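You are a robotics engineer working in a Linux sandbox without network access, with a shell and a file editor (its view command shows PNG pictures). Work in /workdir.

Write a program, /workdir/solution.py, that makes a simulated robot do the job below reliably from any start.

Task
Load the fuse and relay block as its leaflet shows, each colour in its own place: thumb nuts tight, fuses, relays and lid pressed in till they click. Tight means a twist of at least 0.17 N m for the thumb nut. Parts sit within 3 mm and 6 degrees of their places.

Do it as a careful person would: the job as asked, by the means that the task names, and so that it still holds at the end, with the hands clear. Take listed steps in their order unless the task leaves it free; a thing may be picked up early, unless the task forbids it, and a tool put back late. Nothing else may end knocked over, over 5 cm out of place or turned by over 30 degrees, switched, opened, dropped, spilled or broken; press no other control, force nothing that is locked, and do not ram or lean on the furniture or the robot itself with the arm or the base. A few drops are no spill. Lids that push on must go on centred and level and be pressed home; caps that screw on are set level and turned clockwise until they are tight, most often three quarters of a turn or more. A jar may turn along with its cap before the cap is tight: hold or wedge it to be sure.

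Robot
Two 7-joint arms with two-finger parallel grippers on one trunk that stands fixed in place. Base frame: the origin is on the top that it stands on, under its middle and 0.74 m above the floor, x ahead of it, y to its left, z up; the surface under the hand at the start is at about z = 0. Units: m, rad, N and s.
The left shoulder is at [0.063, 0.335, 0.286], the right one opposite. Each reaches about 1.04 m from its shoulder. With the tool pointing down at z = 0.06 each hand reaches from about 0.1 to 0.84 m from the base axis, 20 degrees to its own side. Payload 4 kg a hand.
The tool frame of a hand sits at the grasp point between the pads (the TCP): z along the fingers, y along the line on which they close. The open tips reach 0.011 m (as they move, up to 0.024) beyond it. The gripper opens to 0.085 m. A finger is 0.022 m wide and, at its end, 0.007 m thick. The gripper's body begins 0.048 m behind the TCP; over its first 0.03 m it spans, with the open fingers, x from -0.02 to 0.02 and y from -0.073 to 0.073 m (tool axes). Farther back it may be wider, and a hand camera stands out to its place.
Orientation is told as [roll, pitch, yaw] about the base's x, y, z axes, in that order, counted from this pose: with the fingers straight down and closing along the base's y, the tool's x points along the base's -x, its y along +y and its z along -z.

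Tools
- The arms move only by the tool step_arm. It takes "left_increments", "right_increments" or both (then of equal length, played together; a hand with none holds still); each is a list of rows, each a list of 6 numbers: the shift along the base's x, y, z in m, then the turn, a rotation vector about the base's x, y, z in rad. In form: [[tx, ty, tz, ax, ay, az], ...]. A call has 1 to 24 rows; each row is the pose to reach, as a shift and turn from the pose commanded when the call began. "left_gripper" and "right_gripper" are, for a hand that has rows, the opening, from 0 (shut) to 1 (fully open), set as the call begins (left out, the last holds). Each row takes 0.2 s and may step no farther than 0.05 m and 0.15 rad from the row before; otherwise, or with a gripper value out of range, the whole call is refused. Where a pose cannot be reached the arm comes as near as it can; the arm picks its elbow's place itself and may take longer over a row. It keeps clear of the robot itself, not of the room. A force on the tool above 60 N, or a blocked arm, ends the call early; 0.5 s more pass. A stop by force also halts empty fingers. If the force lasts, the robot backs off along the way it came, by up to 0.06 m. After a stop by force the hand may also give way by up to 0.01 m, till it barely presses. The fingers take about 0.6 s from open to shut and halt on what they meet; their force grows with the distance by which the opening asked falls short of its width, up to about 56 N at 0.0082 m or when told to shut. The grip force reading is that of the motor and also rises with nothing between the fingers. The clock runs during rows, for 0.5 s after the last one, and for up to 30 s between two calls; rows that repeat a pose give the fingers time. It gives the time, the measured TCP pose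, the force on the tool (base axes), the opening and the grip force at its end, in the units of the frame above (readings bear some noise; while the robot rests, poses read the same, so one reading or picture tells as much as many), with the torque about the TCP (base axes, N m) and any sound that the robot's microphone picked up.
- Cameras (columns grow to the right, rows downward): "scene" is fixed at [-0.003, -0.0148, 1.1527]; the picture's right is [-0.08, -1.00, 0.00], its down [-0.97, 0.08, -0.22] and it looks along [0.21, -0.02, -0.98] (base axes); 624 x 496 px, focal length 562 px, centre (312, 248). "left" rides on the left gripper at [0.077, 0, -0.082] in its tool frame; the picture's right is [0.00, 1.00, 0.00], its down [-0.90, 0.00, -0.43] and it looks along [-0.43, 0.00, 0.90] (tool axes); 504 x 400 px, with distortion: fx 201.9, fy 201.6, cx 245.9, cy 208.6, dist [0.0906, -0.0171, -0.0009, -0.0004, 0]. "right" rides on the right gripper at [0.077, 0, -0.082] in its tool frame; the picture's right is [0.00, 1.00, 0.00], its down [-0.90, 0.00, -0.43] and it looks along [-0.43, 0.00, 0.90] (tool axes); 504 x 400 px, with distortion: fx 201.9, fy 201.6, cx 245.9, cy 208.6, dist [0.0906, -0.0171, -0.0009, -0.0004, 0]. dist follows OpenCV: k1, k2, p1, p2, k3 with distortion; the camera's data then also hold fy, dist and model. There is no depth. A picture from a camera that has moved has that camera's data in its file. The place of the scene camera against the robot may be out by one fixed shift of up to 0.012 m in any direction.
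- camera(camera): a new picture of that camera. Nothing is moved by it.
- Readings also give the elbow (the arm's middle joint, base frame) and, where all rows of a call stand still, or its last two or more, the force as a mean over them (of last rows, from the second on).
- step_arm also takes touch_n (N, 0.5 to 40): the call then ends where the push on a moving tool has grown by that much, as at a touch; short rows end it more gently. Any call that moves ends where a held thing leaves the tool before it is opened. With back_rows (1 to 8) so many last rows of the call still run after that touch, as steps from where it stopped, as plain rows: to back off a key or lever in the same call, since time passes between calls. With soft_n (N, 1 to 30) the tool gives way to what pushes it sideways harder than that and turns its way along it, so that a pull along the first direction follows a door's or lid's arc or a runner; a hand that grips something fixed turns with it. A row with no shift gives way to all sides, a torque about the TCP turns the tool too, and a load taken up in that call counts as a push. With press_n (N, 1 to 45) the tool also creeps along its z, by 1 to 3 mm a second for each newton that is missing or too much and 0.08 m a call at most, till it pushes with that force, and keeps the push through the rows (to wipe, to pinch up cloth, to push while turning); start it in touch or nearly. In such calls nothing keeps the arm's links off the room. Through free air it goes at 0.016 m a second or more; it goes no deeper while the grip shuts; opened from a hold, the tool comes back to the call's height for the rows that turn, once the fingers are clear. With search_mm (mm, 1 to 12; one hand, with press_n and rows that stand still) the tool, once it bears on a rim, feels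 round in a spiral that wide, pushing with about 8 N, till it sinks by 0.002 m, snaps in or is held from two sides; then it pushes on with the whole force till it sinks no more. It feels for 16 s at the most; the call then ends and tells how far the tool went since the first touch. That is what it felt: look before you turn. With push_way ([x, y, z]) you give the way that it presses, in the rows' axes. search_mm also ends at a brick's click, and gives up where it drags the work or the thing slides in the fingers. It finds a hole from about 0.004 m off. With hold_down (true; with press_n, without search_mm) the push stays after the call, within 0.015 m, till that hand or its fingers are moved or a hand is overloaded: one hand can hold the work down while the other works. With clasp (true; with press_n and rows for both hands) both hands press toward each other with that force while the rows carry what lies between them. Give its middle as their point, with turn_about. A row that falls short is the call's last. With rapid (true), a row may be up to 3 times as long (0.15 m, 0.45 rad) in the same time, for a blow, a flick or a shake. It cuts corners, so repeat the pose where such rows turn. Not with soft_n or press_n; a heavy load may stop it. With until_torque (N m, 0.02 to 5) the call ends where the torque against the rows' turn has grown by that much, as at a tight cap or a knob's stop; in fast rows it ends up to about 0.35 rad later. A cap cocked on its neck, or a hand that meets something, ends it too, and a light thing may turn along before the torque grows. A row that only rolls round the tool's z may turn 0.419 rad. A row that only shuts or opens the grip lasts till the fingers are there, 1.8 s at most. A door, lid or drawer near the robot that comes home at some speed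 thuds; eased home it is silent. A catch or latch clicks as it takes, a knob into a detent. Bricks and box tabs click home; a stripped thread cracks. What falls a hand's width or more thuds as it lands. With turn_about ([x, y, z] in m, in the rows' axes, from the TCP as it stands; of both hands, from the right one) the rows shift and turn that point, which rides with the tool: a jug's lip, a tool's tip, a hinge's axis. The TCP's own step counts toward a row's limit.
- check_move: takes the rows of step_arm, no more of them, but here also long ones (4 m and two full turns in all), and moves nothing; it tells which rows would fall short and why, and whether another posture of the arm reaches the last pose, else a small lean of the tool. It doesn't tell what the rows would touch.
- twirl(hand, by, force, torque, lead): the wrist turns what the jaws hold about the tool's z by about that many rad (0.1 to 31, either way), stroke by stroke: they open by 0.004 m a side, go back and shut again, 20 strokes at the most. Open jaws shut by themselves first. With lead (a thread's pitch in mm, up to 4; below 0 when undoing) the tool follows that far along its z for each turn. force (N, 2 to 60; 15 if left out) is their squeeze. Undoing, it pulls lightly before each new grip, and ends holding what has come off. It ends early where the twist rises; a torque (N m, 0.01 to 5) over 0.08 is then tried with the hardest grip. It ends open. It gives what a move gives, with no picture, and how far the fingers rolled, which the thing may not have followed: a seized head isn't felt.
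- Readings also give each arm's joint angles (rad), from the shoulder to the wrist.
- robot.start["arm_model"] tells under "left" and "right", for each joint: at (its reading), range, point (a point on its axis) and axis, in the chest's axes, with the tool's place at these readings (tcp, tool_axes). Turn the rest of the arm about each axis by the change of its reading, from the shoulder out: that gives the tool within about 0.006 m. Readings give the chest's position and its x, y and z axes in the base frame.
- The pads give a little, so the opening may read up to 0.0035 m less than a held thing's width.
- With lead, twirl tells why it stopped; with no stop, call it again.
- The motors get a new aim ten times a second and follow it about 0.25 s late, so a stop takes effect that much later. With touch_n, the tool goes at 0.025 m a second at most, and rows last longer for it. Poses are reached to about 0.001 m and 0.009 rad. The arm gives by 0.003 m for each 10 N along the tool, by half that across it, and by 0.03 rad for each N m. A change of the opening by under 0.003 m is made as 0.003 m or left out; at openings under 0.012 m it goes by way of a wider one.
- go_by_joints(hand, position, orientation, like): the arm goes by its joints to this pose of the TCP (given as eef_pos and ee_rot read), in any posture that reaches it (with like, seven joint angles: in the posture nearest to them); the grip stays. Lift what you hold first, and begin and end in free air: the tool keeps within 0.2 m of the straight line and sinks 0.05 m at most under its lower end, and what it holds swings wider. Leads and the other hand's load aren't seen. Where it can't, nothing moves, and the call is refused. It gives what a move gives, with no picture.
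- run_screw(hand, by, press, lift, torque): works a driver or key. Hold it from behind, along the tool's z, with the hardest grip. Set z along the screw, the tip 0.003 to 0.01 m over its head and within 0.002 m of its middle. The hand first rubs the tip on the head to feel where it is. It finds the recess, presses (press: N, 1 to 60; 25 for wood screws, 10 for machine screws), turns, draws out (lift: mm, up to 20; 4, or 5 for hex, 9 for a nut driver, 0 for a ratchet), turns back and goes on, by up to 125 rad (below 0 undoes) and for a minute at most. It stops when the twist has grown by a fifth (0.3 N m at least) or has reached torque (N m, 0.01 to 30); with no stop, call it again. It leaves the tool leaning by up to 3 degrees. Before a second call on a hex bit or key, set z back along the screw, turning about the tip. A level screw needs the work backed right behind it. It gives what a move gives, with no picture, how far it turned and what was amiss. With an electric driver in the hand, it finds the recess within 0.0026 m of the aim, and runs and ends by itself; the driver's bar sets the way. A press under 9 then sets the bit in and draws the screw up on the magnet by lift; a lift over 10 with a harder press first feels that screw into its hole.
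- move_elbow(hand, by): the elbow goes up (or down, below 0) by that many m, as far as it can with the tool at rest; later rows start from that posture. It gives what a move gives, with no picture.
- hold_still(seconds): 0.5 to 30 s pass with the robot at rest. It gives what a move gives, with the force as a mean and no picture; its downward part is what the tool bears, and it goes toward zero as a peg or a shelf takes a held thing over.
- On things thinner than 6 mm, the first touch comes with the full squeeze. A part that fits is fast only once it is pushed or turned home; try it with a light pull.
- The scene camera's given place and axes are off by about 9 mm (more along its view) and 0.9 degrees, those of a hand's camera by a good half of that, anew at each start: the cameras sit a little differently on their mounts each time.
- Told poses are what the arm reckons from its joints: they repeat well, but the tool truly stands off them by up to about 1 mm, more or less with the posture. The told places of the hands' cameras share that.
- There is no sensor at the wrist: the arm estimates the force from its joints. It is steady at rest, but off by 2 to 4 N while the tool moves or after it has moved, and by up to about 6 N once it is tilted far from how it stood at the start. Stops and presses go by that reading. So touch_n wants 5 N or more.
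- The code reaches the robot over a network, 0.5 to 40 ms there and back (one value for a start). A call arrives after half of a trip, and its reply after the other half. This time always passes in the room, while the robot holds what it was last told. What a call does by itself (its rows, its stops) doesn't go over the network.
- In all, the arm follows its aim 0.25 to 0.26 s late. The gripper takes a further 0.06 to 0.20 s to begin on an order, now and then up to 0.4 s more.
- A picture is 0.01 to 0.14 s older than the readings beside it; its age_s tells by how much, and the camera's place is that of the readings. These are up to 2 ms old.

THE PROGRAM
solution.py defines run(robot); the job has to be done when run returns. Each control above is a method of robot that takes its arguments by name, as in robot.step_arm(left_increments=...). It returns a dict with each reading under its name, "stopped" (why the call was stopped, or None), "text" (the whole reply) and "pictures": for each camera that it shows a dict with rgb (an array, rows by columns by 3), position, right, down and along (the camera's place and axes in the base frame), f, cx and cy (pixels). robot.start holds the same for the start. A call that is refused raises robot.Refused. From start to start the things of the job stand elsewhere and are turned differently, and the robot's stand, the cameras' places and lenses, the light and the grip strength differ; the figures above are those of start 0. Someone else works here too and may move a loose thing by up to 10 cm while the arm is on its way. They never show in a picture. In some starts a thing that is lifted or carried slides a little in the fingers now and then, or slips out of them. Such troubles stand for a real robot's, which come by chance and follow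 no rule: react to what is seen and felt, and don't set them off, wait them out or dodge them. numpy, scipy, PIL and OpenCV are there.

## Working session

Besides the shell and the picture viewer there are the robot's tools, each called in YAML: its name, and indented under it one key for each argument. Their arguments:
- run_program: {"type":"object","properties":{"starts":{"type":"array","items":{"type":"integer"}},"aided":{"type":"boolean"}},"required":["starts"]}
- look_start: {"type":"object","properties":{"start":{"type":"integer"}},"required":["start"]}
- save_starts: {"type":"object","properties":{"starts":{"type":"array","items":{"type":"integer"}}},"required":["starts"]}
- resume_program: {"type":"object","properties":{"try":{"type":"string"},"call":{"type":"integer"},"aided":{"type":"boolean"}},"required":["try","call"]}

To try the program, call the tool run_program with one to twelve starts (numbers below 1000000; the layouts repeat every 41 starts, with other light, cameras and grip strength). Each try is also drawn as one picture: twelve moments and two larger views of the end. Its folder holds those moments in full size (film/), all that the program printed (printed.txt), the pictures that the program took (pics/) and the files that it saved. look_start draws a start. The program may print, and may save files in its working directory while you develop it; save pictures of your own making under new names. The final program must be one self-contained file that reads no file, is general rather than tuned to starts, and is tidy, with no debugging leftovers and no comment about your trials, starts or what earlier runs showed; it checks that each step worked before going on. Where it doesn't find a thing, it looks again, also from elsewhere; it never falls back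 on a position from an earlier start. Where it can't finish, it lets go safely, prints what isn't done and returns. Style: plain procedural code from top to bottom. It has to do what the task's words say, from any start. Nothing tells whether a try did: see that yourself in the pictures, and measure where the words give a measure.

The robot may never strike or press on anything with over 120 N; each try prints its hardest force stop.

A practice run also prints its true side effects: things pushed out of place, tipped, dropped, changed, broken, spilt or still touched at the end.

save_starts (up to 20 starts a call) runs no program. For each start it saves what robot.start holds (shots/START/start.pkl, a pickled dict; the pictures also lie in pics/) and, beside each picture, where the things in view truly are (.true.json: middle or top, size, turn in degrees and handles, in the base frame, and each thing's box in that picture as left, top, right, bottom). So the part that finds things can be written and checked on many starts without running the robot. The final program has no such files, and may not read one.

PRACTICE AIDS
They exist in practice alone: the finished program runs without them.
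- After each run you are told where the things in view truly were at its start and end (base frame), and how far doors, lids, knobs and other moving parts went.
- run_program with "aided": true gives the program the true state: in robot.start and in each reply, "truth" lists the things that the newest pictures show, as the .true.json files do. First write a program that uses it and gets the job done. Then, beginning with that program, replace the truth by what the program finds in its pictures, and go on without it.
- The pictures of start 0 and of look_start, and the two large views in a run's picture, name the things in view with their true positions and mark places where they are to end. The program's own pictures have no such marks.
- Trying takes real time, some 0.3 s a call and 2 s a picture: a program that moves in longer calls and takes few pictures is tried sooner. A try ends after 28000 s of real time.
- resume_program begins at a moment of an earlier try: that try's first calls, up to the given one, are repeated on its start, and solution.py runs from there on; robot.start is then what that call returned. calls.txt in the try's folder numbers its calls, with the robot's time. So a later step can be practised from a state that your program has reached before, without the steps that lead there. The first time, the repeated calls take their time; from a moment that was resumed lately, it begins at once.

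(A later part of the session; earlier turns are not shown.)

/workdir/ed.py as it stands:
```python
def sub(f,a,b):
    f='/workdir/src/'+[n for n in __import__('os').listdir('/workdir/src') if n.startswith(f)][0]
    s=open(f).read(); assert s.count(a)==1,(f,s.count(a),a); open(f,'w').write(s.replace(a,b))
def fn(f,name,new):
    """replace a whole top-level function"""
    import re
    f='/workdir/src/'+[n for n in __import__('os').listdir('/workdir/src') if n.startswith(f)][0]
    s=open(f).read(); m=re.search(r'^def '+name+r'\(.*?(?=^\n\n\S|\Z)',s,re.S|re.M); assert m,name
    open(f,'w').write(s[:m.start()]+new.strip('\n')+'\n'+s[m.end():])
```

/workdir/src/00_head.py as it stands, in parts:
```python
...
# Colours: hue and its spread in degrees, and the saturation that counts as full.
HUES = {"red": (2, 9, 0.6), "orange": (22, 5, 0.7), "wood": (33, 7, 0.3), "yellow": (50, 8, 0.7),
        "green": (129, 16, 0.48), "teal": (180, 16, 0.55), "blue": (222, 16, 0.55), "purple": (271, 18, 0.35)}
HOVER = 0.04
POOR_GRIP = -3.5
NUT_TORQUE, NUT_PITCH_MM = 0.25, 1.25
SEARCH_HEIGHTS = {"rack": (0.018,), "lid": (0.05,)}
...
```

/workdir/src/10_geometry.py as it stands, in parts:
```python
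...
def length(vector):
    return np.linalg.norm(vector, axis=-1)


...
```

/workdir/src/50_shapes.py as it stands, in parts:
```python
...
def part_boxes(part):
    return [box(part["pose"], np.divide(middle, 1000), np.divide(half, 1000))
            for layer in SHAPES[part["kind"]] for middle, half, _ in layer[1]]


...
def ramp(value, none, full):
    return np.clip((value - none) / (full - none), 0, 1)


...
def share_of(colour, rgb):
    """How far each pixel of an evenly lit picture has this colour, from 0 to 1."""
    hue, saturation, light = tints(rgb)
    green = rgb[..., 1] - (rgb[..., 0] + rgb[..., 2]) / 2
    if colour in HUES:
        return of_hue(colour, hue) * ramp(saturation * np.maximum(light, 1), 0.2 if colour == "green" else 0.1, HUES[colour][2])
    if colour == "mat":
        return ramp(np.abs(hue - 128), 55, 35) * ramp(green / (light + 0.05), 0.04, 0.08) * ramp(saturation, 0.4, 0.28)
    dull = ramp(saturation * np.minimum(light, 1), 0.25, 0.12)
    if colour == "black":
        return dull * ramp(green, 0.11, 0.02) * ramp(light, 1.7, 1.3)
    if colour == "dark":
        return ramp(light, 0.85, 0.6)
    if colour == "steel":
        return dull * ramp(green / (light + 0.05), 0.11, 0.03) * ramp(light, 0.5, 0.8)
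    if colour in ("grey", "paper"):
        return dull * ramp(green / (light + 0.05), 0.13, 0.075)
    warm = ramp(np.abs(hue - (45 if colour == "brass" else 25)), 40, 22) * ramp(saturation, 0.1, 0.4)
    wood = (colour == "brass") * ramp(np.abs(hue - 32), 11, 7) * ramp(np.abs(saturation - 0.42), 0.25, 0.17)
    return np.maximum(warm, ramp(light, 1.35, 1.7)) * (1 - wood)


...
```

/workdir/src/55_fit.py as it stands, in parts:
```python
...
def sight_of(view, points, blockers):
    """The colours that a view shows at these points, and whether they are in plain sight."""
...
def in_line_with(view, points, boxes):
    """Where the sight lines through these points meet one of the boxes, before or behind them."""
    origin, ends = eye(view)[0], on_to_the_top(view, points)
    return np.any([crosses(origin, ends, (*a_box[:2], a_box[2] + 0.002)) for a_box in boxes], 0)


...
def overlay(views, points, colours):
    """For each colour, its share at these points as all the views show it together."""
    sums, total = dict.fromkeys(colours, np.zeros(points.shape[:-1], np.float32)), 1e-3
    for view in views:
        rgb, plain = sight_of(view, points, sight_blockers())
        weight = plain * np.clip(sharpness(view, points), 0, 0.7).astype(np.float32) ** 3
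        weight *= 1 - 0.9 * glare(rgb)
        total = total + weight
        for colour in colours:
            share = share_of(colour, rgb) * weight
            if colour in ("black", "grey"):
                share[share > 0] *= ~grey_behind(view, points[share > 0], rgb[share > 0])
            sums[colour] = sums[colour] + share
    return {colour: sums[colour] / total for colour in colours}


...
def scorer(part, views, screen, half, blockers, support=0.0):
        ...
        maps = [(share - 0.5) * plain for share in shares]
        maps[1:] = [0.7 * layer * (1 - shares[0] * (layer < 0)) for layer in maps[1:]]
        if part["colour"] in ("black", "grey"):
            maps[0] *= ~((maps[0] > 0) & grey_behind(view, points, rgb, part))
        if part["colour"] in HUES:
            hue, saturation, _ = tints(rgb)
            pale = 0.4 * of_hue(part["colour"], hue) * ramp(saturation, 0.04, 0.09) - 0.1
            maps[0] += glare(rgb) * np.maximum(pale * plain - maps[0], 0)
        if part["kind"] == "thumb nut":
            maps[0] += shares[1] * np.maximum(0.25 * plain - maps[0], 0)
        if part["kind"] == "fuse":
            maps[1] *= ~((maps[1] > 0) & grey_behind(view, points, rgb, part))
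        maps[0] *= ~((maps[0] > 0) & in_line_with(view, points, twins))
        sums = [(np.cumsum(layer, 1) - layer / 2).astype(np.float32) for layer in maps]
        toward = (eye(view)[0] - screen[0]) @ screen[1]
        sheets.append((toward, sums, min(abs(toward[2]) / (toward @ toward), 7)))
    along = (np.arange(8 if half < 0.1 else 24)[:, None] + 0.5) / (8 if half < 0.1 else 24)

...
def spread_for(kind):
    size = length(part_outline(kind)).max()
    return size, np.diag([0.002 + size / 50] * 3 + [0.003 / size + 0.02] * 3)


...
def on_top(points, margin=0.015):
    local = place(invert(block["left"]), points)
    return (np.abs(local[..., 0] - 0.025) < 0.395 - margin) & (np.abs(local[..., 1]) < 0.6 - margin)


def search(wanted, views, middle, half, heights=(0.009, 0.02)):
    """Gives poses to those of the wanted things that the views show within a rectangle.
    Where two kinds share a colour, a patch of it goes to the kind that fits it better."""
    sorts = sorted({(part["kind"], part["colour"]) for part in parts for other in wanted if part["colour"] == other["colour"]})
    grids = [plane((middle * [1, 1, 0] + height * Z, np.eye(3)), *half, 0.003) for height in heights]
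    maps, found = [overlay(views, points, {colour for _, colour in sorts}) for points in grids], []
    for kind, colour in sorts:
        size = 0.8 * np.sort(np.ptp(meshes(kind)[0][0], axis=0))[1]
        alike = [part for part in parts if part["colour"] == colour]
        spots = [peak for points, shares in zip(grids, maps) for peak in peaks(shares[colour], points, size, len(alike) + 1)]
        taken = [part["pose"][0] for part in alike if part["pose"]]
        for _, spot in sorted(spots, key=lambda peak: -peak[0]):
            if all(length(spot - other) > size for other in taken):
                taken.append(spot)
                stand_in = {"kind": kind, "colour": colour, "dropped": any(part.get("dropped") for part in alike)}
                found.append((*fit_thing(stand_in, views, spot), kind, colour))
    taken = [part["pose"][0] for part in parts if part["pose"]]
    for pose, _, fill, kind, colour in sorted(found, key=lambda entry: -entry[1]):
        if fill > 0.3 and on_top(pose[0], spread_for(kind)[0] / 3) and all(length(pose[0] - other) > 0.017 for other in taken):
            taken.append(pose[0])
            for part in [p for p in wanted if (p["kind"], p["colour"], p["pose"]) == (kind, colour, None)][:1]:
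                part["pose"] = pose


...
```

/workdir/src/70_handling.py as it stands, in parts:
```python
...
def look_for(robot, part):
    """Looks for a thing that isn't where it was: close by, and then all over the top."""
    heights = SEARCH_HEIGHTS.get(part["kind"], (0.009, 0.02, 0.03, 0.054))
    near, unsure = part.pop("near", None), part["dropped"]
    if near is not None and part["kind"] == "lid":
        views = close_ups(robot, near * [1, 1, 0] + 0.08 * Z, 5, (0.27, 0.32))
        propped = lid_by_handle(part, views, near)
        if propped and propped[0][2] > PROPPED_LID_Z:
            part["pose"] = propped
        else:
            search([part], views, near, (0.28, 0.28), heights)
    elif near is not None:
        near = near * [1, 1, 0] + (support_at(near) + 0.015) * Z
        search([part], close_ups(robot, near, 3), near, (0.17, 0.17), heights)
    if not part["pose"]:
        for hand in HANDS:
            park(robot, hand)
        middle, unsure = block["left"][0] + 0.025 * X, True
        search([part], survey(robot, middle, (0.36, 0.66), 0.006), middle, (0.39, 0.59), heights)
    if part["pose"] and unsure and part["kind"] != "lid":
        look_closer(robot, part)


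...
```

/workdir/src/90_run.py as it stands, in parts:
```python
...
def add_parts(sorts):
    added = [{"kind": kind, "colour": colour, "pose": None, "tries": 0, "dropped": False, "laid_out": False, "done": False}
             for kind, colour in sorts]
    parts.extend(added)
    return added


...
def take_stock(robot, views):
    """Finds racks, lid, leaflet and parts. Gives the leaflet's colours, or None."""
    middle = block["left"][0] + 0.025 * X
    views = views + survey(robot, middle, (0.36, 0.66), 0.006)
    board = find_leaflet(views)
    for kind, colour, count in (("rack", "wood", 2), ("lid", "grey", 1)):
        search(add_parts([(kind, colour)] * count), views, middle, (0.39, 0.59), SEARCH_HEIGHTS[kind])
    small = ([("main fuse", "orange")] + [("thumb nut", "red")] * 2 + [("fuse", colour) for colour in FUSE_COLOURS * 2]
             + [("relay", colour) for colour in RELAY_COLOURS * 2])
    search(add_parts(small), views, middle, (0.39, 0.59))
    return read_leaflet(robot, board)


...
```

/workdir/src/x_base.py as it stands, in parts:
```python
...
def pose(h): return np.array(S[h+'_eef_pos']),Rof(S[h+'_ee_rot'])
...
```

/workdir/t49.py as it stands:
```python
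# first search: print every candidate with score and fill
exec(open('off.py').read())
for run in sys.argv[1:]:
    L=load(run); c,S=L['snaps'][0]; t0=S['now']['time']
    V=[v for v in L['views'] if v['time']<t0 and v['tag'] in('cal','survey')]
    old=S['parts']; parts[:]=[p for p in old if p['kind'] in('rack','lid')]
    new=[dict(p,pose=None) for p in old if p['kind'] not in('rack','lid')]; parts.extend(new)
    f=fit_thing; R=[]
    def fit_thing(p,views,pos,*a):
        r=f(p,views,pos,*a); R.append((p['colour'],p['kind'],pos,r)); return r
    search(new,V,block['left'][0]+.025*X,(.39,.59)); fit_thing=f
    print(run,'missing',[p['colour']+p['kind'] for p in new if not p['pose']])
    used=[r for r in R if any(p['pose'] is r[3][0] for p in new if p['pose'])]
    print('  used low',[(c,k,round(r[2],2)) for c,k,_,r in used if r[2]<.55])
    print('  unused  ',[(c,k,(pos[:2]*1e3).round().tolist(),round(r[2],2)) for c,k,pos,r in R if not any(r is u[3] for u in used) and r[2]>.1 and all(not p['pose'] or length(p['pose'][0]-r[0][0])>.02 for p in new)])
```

View /workdir/v/a.png

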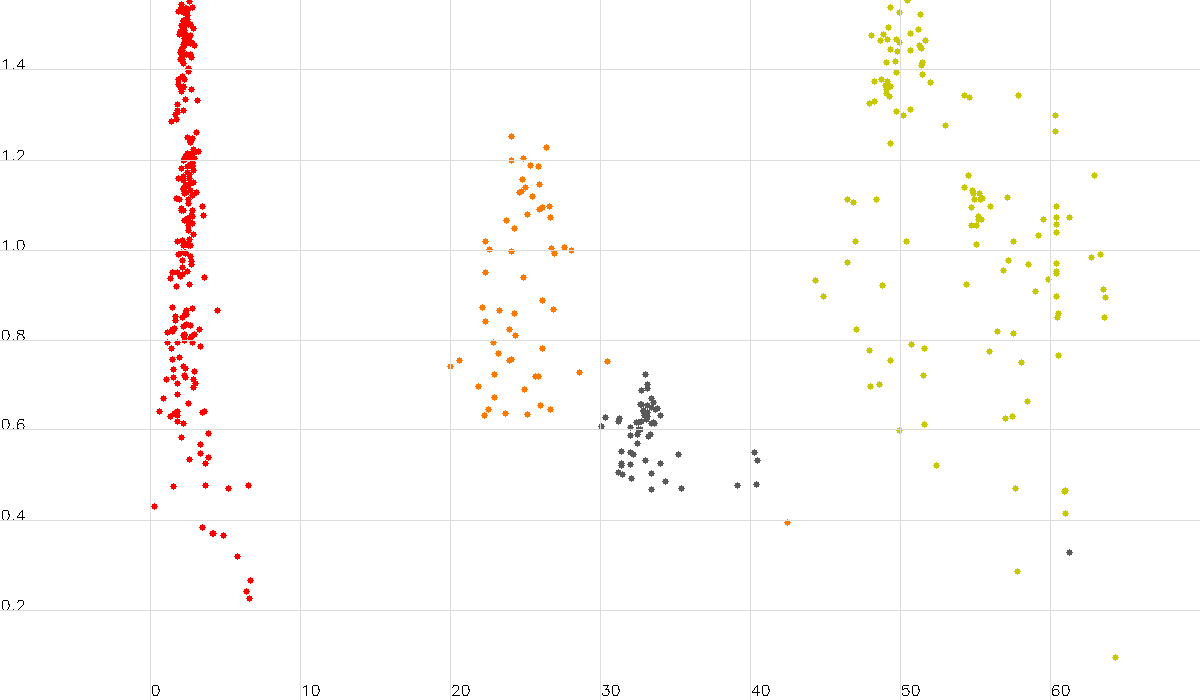

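```bash
cd /workdir; cat > p7.py <<'E'
from ed import *
sub('00','"orange": (22, 5, 0.7)','"orange": (24, 5, 0.65)')
sub('00','"yellow": (50, 8, 0.7)','"yellow": (53, 9, 0.7)')
sub('50','''    return np.maximum(warm, ramp(light, 1.35, 1.7)) * (1 - wood)''','''    return np.maximum(warm, ramp(light, 1.35, 1.7) if colour == "brass" else ramp(light, 1.25, 1.5)) * (1 - wood)''')
sub('55','''def search(wanted, views, middle, half, heights=(0.009, 0.02)):
    """Gives poses to those of the wanted things that the views show within a rectangle.
    Where two kinds share a colour, a patch of it goes to the kind that fits it better."""''','''def search(wanted, views, middle, half, heights, least=0.3):
    """Gives poses to those of the wanted things that the views show within a rectangle; a coloured thing needs
    the least fill given. Where two kinds share a colour, a patch of it goes to the kind that fits it better."""''')
sub('55','''        if fill > 0.3 and on_top(pose[0], spread_for(kind)[0] / 3) and all(length(pose[0] - other) > 0.017 for other in taken):''','''        if (fill > (least if colour in HUES else 0.3) and on_top(pose[0], spread_for(kind)[0] / 3)
                and all(length(pose[0] - other) > 0.017 for other in taken)):''')
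sub('70','middle, (0.39, 0.59), heights)','middle, (0.39, 0.59), heights, FAINT)')
sub('90','''    search(add_parts(small), views, middle, (0.39, 0.59))''','''    search(add_parts(small), views, middle, (0.39, 0.59), (0.009, 0.02), FAINT)''')
sub('00','POOR_GRIP = -3.5\n','POOR_GRIP, FAINT = -3.5, 0.12\n')
E
python3 p7.py; sed -i "s/(.39,.59)); fit_thing=f/(.39,.59),(.009,.02),FAINT); fit_thing=f/; s/r\[2\]>.1 and/r[2]>-.05 and/; s/r\[2\]<.55/r[2]<.5/" t49.py; python3 t49.py runs/038_start7[0567] > v/o1.txt & python3 t49.py runs/038_start6* runs/038_start7[89] > v/o2.txt; wait; cat v/o1.txt v/o2.txt | sed 's/np.float64//g'
```

```text
runs/038_start70 missing []
  used low [('green', 'fuse', (0.33))]
  unused   [('black', 'relay', [59.0, -1.0], (0.05)), ('black', 'relay', [2.0, 44.0], (0.11))]
runs/038_start75 missing []
  used low [('green', 'fuse', (0.46)), ('red', 'fuse', (0.49)), ('orange', 'main fuse', (0.28)), ('red', 'thumb nut', (0.44)), ('red', 'thumb nut', (0.45))]
  unused   [('orange', 'main fuse', [473.0, -201.0], (-0.04)), ('black', 'relay', [-4.0, -45.0], (0.07))]
runs/038_start76 missing []
  used low []
  unused   [('orange', 'main fuse', [410.0, -174.0], (0.14)), ('black', 'relay', [-1.0, 45.0], (0.13)), ('black', 'relay', [-7.0, -45.0], (0.02))]
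runs/038_start77 missing []
  used low []
  unused   [('black', 'relay', [-1.0, 45.0], (0.03))]
runs/038_start62 missing []
  used low []
  unused   [('orange', 'main fuse', [334.0, -159.0], (0.32))]
runs/038_start63 missing []
  used low []
  unused   [('orange', 'main fuse', [335.0, -55.0], (0.34)), ('black', 'relay', [-10.0, -46.0], (0.05))]
runs/038_start78 missing []
  used low [('orange', 'main fuse', (0.41)), ('purple', 'relay', (0.46))]
  unused   [('orange', 'main fuse', [363.0, -221.0], (0.09))]
runs/038_start79 missing []
  used low [('yellow', 'fuse', (0.5)), ('purple', 'relay', (0.47)), ('red', 'thumb nut', (0.47))]
  unused   []
```

```bash
cd /workdir; cat > p8.py <<'E'
from ed import *
sub('55','''    for view in views:
        rgb, plain = sight_of(view, points, blockers)
        shares =''','''    racks = [part_boxes(other)[0] for other in parts if other["kind"] == "rack" and other["pose"]]
    for view in views:
        rgb, plain = sight_of(view, points, blockers)
        shares =''')
sub('55','''        if part["kind"] == "thumb nut":
            maps[0] +=''','''        if part["kind"] == "main fuse":
            maps[0] -= 0.4 * plain * share_of("wood", rgb) * in_line_with(view, points, racks)
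        if part["kind"] == "thumb nut":
            maps[0] +=''')
E
python3 p8.py; python3 t49.py runs/038_start7[0567] > v/o1.txt & python3 t49.py runs/038_start6* runs/038_start7[89] > v/o2.txt; wait; cat v/o1.txt v/o2.txt | sed 's/np.float64//g' | grep "missing\|orange"
```

```text
runs/038_start70 missing []
runs/038_start75 missing []
  used low [('green', 'fuse', (0.46)), ('red', 'fuse', (0.49)), ('orange', 'main fuse', (0.28)), ('red', 'thumb nut', (0.44)), ('red', 'thumb nut', (0.45))]
runs/038_start76 missing []
runs/038_start77 missing []
runs/038_start62 missing []
runs/038_start63 missing []
runs/038_start78 missing []
  used low [('orange', 'main fuse', (0.41)), ('purple', 'relay', (0.46))]
runs/038_start79 missing []
```

```bash
cd /workdir; grep -il "refused" runs/*/printed.txt; grep -A9 "take left stage \[196.4" runs/034_start72/trace.txt | cut -c1-220; grep -A9 "take left direct \[213.5" runs/034_start73/trace.txt | cut -c1-220; grep -B3 -A5 "lost yellow fuse" runs/034_start70/trace.txt | cut -c1-200; cat moved.py
```

```text
runs/005_start0/printed.txt
[979 c384]   take left stage [196.4, -243.8, 4.5] up[1.0, 0.0, 0.0] v2.4 w29 gap8 tilt0
[984 c387]     refit [-1.0, 0.4, 0.0] 4.4deg fill 0.64 true-bel [-10.4, 0.5, 0.5] tilt 90 yaw 180.0
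[984 c387]     refit [-12.7, 0.4, 0.0] 175.1deg fill 0.86 true-bel [1.3, 0.4, 0.5] tilt 90 yaw 180.0
[984 c387]   !take failed
[984 c387]   take left stage [183.7, -243.4, 4.5] up[1.0, 0.0, 0.0] v2.5 w29 gap8 tilt0
[986 c390]     refit [0.6, 0.0, 0.0] 1.8deg fill 0.86 true-bel [0.6, 0.4, 0.5] tilt 90 yaw 180.0
[1002 c401]     refit [1.6, -0.5, 0.0] 3.2deg fill 0.39 true-bel [-0.8, 0.9, 0.5] tilt 90 yaw -119.0
[1002 c401]     set down True [213.1, 18.6, 4.5] [1.6, -0.5, 0.0]
[1002 c401]   take left direct [214.8, 18.1, 4.5] up[1.0, 0.0, 0.0] v0.2 w29 gap8 tilt60
[1010 c405]     refit [-1.1, 0.9, 0.0] 2.1deg fill 0.50 true-bel [0.3, 0.0, 0.5] tilt 90 yaw -119.0
[1650 c735]   take left direct [213.5, 118.8, 11.0] up[1.0, 0.0, 0.0] v3.0 w28 gap8 tilt60
[1653 c738]     refit [-0.7, -1.4, 0.0] 0.3deg fill 0.45 true-bel [6.2, 10.6, 0.0] tilt 90 yaw -30.0
[1653 c738]     refit [4.9, 8.6, 0.0] 178.8deg fill 0.71 true-bel [0.6, 0.6, 0.0] tilt 90 yaw -30.0
[1653 c738]   !take failed
[1653 c738]   take right stage [218.4, 127.4, 11.0] up[1.0, 0.0, 0.0] v5.8 w28 gap8 tilt0
[1670 c745]     refit [0.7, -0.6, 0.0] 1.8deg fill 0.63 true-bel [-0.1, 1.1, 0.0] tilt 90 yaw -30.0
[1689 c756]     refit [-0.3, -0.6, 0.0] 0.9deg fill 0.80 true-bel [0.2, 1.1, 0.0] tilt 90 yaw 119.0
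[1689 c756]     set down True [214.1, 119.5, 11.0] [-0.3, -0.6, 0.0]
[1689 c756]   take left direct [213.8, 118.9, 11.0] up[1.0, 0.0, 0.0] v3.0 w28 gap8 tilt60
[1706 c763]     refit [-1.9, 0.2, 0.0] 0.4deg fill 0.75 true-bel [2.1, 0.9, 0.0] tilt 90 yaw 119.0
[1264 c531] == yellow fuse [-5.0, 17.0]
[1264 c531]   take left direct [110.6, 34.1, 4.5] up[1.0, 0.0, 0.0] v-0.6 w29 gap8 tilt60
[1280 c537]     refit [1.1, -0.1, 0.0] 0.1deg fill -0.35 true-bel [0.3, 0.0, 0.5] tilt 90 yaw 110.0
[1280 c537]   !lost yellow fuse [110.6, 34.1, 4.5] False
[1280 c537]   !take failed
[1371 c605]   looked for yellow fuse None None None
[1371 c605]   take right stage [449.9, -49.1, 4.5] up[1.0, 0.0, 0.0] v1.9 w29 gap8 tilt0
[1386 c609]     refit [-0.6, 0.8, 0.0] 1.1deg fill 0.87 true-bel [0.7, 0.3, 0.5] tilt 90 yaw 147.0
[1408 c621]     refit [0.5, -0.3, 0.0] 0.7deg fill 0.89 true-bel [-1.2, -0.6, 0.5] tilt 90 yaw 90.0
import sys,re,numpy as np
for d in sys.argv[1:]:
    lost=None; out=[]
    for l in open(d+'/trace.txt'):
        m=re.search(r'\[(\d+) c\d+\]   !lost (.*) (\[.*\]) (\w+)',l)
        if m: lost=m
        m=re.search(r'looked for (.*?) (\[.*?\]|None)',l)
        if m and lost and lost.group(4)=='False':
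            p=eval(m.group(2)); out.append('t%s %s moved %s'%(lost.group(1),m.group(1),p and np.round(np.subtract(p,eval(lost.group(3))))[:2].tolist())); lost=None
    print(d[5:],'; '.join(out[:6]))
```

```bash
cd /workdir && ls && wc -l src/*.py && cat build.sh && ls runs | tail -30
```

```text
__pycache__
an.sh
build.sh
cols.npy
corr0_right.npy
crop.py
ed.py
hs.py
ins.py
lg.py
lid.sh
m2.py
mont.py
moved.py
mv.py
off.py
p1.py
p2.py
p3.py
p4.py
p5.py
p6.py
p7.py
p8.py
pics
res.sh
runs
shots
slips.py
solution.py
src
start0
t1.py
t10.py
t11.py
t12.py
t13.py
t14.py
t15.py
t16.py
t17.py
t18.py
t19.py
t2.py
t20.py
t21.py
t22.py
t23.py
t24.py
t25.py
t26.py
t27.py
t28.py
t29.py
t3.py
t30.py
t31.py
t32.py
t33.py
t34.py
t35.py
t36.py
t37.py
t38.py
t39.py
t4.py
t40.py
t41.py
t42.py
t43.py
t44.py
t45.py
t46.py
t47.py
t48.py
t49.py
t5.py
t50.py
t51.py
t52.py
t53.py
t54.py
t6.py
t7.py
t8.py
t9.py
takes.py
v
vis.py
w.py
   117 src/00_head.py
    81 src/10_geometry.py
   119 src/20_clearance.py
   193 src/30_motion.py
   144 src/40_camera.py
   154 src/45_block.py
    94 src/50_shapes.py
   273 src/55_fit.py
    72 src/60_leaflet.py
   237 src/65_grips.py
   217 src/70_handling.py
   165 src/80_fitting.py
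    90 src/90_run.py
    37 src/x_base.py
    16 src/x_e10.py
     6 src/x_e11.py
    17 src/x_e12.py
    13 src/x_e13.py
    35 src/x_e2.py
    23 src/x_e3.py
    19 src/x_e4.py
    50 src/x_e5.py
    18 src/x_e6.py
    45 src/x_e7.py
    15 src/x_e8.py
    15 src/x_e9.py
    41 src/x_h.py
    20 src/x_lid.py
    90 src/x_log.py
    14 src/x_res.py
     6 src/x_run.py
     1 src/x_stock.py
  2437 total
#!/bin/bash
cd /workdir; { for f in src/[0-8]*.py; do cat $f; echo; echo; done; cat ${@:-src/90_run.py}; } > solution.py; python3 -m py_compile solution.py
027_start12
028_start14
029_start14
030_start14
031_start14
032_start14
033_start14
034_start62
034_start63
034_start64
034_start65
034_start66
034_start67
034_start68
034_start70
034_start71
034_start72
034_start73
034_start74
035_start64
036_start74
037_start74
038_start62
038_start63
038_start70
038_start75
038_start76
038_start77
038_start78
038_start79
```

```bash
cd /workdir && cat src/90_run.py src/x_run.py src/x_log.py && cat an.sh
```

```text
# ---------------------------------------------------------------- the job

def add_parts(sorts):
    added = [{"kind": kind, "colour": colour, "pose": None, "tries": 0, "dropped": False, "laid_out": False, "done": False}
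             for kind, colour in sorts]
    parts.extend(added)
    return added


def find_and_calibrate(robot):
    """Finds the block and calibrates both hands' cameras on it. Gives the pictures taken, or None."""
    views = [view_of(name, picture) for name, picture in robot.start["pictures"].items()]
    fixtures["unseen"] = [box(flat_pose(0.75, 0, 0), (0, 0, 0), (0.25, 0.8, 0.15))]
    for hand in HANDS:
        park(robot, hand)
    guess = find_block(views + [snap(robot, "scene")])
    if guess is None:
        guess = find_block(survey(robot, 0.3 * X, (0.15, 0.4), 0.02))
    if guess is None:
        return None
    del fixtures["unseen"]
    set_block_boxes(guess)
    set_leaflet_boxes(usual_board(guess))
    fixtures["wall"] = [box(guess, (0.57, 0, 0), (0.1, 1, 1))]
    views = []
    for hand in HANDS:
        taken = calibrate(robot, hand, guess) or calibrate(robot, hand, guess)
        park(robot, hand)
        if not taken:
            return None
        views += taken
    rotation = Rotation.from_matrix([block[hand][1] for hand in HANDS]).mean().as_matrix()
    block.update({hand: (block[hand][0], rotation) for hand in HANDS})
    set_block_boxes(block["left"])
    return views


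def take_stock(robot, views):
    """Finds racks, lid, leaflet and parts. Gives the leaflet's colours, or None."""
    middle = block["left"][0] + 0.025 * X
    views = views + survey(robot, middle, (0.36, 0.66), 0.006)
    board = find_leaflet(views)
    for kind, colour, count in (("rack", "wood", 2), ("lid", "grey", 1)):
        search(add_parts([(kind, colour)] * count), views, middle, (0.39, 0.59), SEARCH_HEIGHTS[kind])
    small = ([("main fuse", "orange")] + [("thumb nut", "red")] * 2 + [("fuse", colour) for colour in FUSE_COLOURS * 2]
             + [("relay", colour) for colour in RELAY_COLOURS * 2])
    search(add_parts(small), views, middle, (0.39, 0.59), (0.009, 0.02), FAINT)
    return read_leaflet(robot, board)


def load_block(robot):
    """Goes through the leaflet's steps, striking each off the list of what is undone."""
    views = find_and_calibrate(robot)
    colours = views and take_stock(robot, views)
    if not colours:
        print("The leaflet could not be read." if views else "The block was not found.")
        return
    steps = ([("main fuse", "orange", (*np.mean(STUDS, 0), np.pi / 2))] + [("thumb nut", "red", (*stud, 0)) for stud in STUDS]
             + [("fuse", colour, (*pocket, np.pi / 2)) for colour, pocket in zip(colours, FUSE_POCKETS)]
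             + [("relay", colour, (*pocket, 0)) for colour, pocket in zip(colours[len(FUSE_POCKETS):], RELAY_POCKETS)]
             + [("lid", "grey", (0, 0, np.pi / 2))])
    undone[:] = [f"{colour} {kind}" for kind, colour, _ in steps]
    for kind, colour, place_in_block in steps:
        if not fit_one(robot, kind, colour, place_in_block):
            return
        undone.pop(0)


def withdraw(robot):
    """Lays down whatever the hands still hold, and takes them away."""
    for hand in list(held):
        put_aside(robot, hand)
    for hand in HANDS:
        park(robot, hand)


def run(robot):
    for state in (now, shoulder, mount, white, block, fixtures, parts, setbacks, held):
        state.clear()
    undone[:] = ["the whole job"]
    note(robot.start)
    for hand in HANDS:
        points = robot.start["arm_model"][hand]["point"]
        shoulder[hand] = np.array([*points[0][:2], points[1][2]]) + robot.start["chest position"]
    for stage in (load_block, withdraw):
        try:
            stage(robot)
        except robot.Refused as refusal:
            print("The robot refused a move:", refusal)
    print("Not done: " + ", ".join(undone) if undone else "The block is loaded and its lid is on.")
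_run=run
def run(robot):
    t=time.process_time()
    try: _run(Counted(robot))
    except Exception: T(traceback.format_exc()); print('CRASH')
    T('cpu',time.process_time()-t); dump()
import pickle, time, traceback
LOG=[]; _out=open('trace.txt','w'); TAG=['']; SNAPS=[]; FAILS=[]
def _f(x):
    if isinstance(x,np.ndarray): return np.round(x,3).tolist()
    if isinstance(x,(float,np.floating)): return round(float(x),4)
    return x
def T(*a): print('[%.0f c%d]'%(now.get('time',0),CALLS[0]),*[_f(x) for x in a],file=_out,flush=True)
def mm(x): return (np.asarray(x)*1e3).round(1).tolist()
CALLS=[0]; LASTFILL=[0]
import copy
def state(): return copy.deepcopy(dict(mount=mount,white=white,block=block,shoulder=shoulder,fixtures=fixtures,parts=parts,held=held,now={k:v for k,v in now.items() if k not in('pictures',)}))
_snap=snap
def snap(robot,name):
    r=robot.camera(camera=name); v=view_of(name,r['pictures'][name]); v['truth']=r.get('truth'); v['tag']=TAG[0]; v['time']=now['time']; v['q']=now.get(name+'_joint angles')
    v['state']=copy.deepcopy(dict(parts=parts,held=held)); LOG.append({k:x for k,x in v.items()}); return v
def dump(**extra):
    pickle.dump(dict(snaps=SNAPS,fails=FAILS,**state(),**extra),open('log.pkl','wb'))
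    for k in range(0,len(LOG),50): pickle.dump(LOG[k:k+50],open('views%03d.pkl'%(k//50),'wb'))
def restore(path,call=None):
    L=pickle.load(open(path,'rb'))
    S=L if call is None else [s for c,s in L['snaps'] if c==call][-1]
    for k in ('mount','white','block','shoulder','fixtures','held'): globals()[k].clear(); globals()[k].update(S.get(k,{}))
    parts[:]=[dict(dict(done=False,laid_out=False),**p) for p in S.get('parts',[])]; CALLS[0]=call or 0
    return L
def R(h,label=''):
    t=now['text'].replace('the force on the tool changed by as much as was asked','TOUCH').split('; the commanded pose')[0]; i=[l for l in t.split('\n') if not any(l.startswith(p) for p in ('left_','right_','time','chest','left joints','right joints','stops so'))]
    T(label,'p',mm(now[h+'_eef_pos']),'F',now[h+'_contact_force'],'w',mm(now[h+'_gripper_width']),'|',' '.join(i)[:300])
def wrapfn(name,after=None,before=None):
    f=globals()[name]
    def g(*a,**k):
        b=before(*a,**k) if before else None
        r=f(*a,**k)
        if after: after(r,b,*a,**k)
        return r
    globals()[name]=g
def true_near(view,kind,p):
    c=[t for t in view.get('truth') or [] if t['name']=={'fuse':'maxi fuse','relay':'plug-in relay','lid':'fuse block lid'}.get(kind,kind)]
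    if not c: return ''
    t=min(c,key=lambda t:length(p-t['centre']))
    return 'true-bel %s tilt %s yaw %s'%(mm(t['centre']-p),t['tilt'],t['yaw'])
def pname(p): return p['colour']+' '+p['kind']
def pdesc(pose): return '%s up%s'%(mm(pose[0]),pose[1][2].round(2).tolist()) if pose else None
def arm_can_follow(robot,hand,path):
    rows = rows_for(tool_pose(hand), path)
    keep = np.unique(np.linspace(len(rows) - 1, 0, 24, endpoint=False).round().astype(int))
    try: reply = robot.check_move(**{hand + "_increments": rows[keep].tolist()})
    except robot.Refused as e: T('    refused',e); return False
    bad=any("fall short" in name for name in reply)
    if bad: T('    short',hand,path[0][-1],arm_terms(hand,pick_out(path,-1)).round(2),reply['text'][:200].replace('\n',' '))
    return not bad
wrapfn('travel',lambda r,b,robot,hand,goal,*a,**k: r or FAILS.append((state(),hand,goal,a)) or T('   !travel failed',hand,goal[0],now['stopped'],np.round(now[hand+'_joint angles'],2)))
wrapfn('unwind',lambda r,b,robot,hand: T('    unwind',hand,b,np.round(now[hand+'_joint angles'],2)),lambda robot,hand: np.round(now[hand+'_joint angles'],2))
wrapfn('step',lambda r,b,robot,hand,rows,*a,**k: (r['stopped'] or ('heard' in r['text'] and 'heard: snap' not in r['text']) or 'search_mm' in k) and R(hand,'      step'))
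def _tag(name):
    def b(*a,**k): TAG[0]=name
    return b
for _n in ('calibrate','survey','read_leaflet','close_ups','take','set_down','set_in'): wrapfn(_n,None,_tag({'calibrate':'cal','read_leaflet':'leaflet'}.get(_n,_n)))
def _fo(robot,kind,colour,pl): SNAPS.append((CALLS[0],state())); T('==',colour,kind,mm(pl[:2]))
wrapfn('fit_one',lambda r,b,*a: r or T('!! FAILED'),_fo)
wrapfn('take_stock',lambda r,b,*a: (T(r),[T('  ',pname(p),pdesc(p['pose']),p.get('fill')) for p in parts]))
wrapfn('take',lambda r,b,robot,part,plan: r or T('  !take failed'),lambda robot,part,plan: T('  take',plan['hand'],'stage' if 'spot' in plan else 'direct',pdesc(part['pose']),'v%.1f w%.0f gap%.0f tilt%.0f'%(plan['value'],plan['width']*1e3,plan['gap']*1e3,np.degrees(np.arccos(np.clip(-tools_for(part['pose'],plan)[1][2,2],-1,1))))))
wrapfn('refit',lambda r,b,part,view,guess: (guess is part['pose'] or r[1]>LASTFILL[0]+.05) and (LASTFILL.__setitem__(0,r[1]) or 1) and T('    refit',mm(r[0][0]-part['pose'][0]),'%.1fdeg fill %.2f'%(np.degrees(gap_between(r[0],part['pose'])[1]),r[1]),true_near(view,part['kind'],r[0][0])))
wrapfn('lose',lambda r,b,part,near,dropped=False: T('  !lost',pname(part),mm(near),dropped))
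wrapfn('look_for',lambda r,b,robot,part: T('  looked for',pname(part),pdesc(part['pose']),part.get('fill'),part['pose'] and true_near(LOG[-1],part['kind'],part['pose'][0])))
wrapfn('set_down',lambda r,b,robot,hand,spot: T('    set down',r,mm(spot[0]),b['pose'] and mm(b['pose'][0]-spot[0])),lambda robot,hand,spot: held[hand]['part'])
wrapfn('look_closer',lambda r,b,robot,part: T('  closer',pdesc(part['pose']),true_near(LOG[-1],part['kind'],part['pose'][0])))
wrapfn('put_aside',None,lambda *a: T('  !put aside'))
wrapfn('make_room',None,lambda *a: T('  !make room'))
def _bs(robot,hand,goal):
    w=chain(tool_pose(hand),held[hand]['pose'])
    T('    held: seen',[0,0,0],'0mrad',true_near(dict(truth=now.get('truth')),held[hand]['part']['kind'],w[0]))
wrapfn('feel_way_in',None,_bs)
wrapfn('feel_way_in',lambda r,b,robot,hand,goal: T('    in' if r else '  !not in',mm(tool_pose(hand)[0]-goal[0])))
wrapfn('tighten',lambda r,b,robot,hand,*a: (R(hand,'    tight True' if r else '  !not tight')))
wrapfn('push',lambda r,b,robot,hand,home: T('    push' if r else '  !push failed','from',mm(b[0][2]-home),'to',mm(tool_pose(hand)[0][2]-home),'F',now[hand+'_contact_force'],'drift',mm(tool_pose(hand)[0]-b[0])[:2],round(float(gap_between(b,tool_pose(hand))[1]),3)),lambda robot,hand,home: tool_pose(hand))
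wrapfn('nudge_plan',lambda r,b,part: T('  !nudge',pname(part),pdesc(part['pose']),r and (r[0],mm(r[1][0]),r[1][1][:,2].round(2).tolist(),mm(r[2]))))
class Counted:
    def __init__(s,r): s.r=r; s.start=r.start; s.Refused=r.Refused
    def __getattr__(s,n):
        f=getattr(s.r,n)
        def g(**k):
            CALLS[0]+=1; r=f(**k)
            if 'leant' in r['text']: T('  !LEANT',n,[l for l in r['text'].split('\n') if 'leant' in l],r.get('left_elbow'),r.get('right_elbow'))
            for h in HANDS:
                if h+'_elbow' in r and n!='camera' and (k.get('hand')==h or h+'_increments' in k):
                    d=rod_distance(np.array(r[h+'_elbow']),MAST)
                    if d<.11 or n=='move_elbow': T('  !elbow',n,h,mm(d),np.round(r[h+'_joint angles'],2),mm(r[h+'_eef_pos']))
            if n=='twirl': T('      twirl',r.get('fingers rolled'),mm(r[k['hand']+'_eef_pos']),r['stopped'],r[k['hand']+'_wrist_torque'])
            return r
        return g
#!/bin/bash
# anomalies with the step they belong to
for d in "$@"; do echo "#### $d"; awk '/==/{h=$0; next} /!|unwind|refused|Trace|Error|short|limit|left the tool|thud|crack|looked|closer/{ if(h!=""){print h; h=""}; print }' $d/trace.txt | cut -c1-${W:-190} | head -${N:-40}; done
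```

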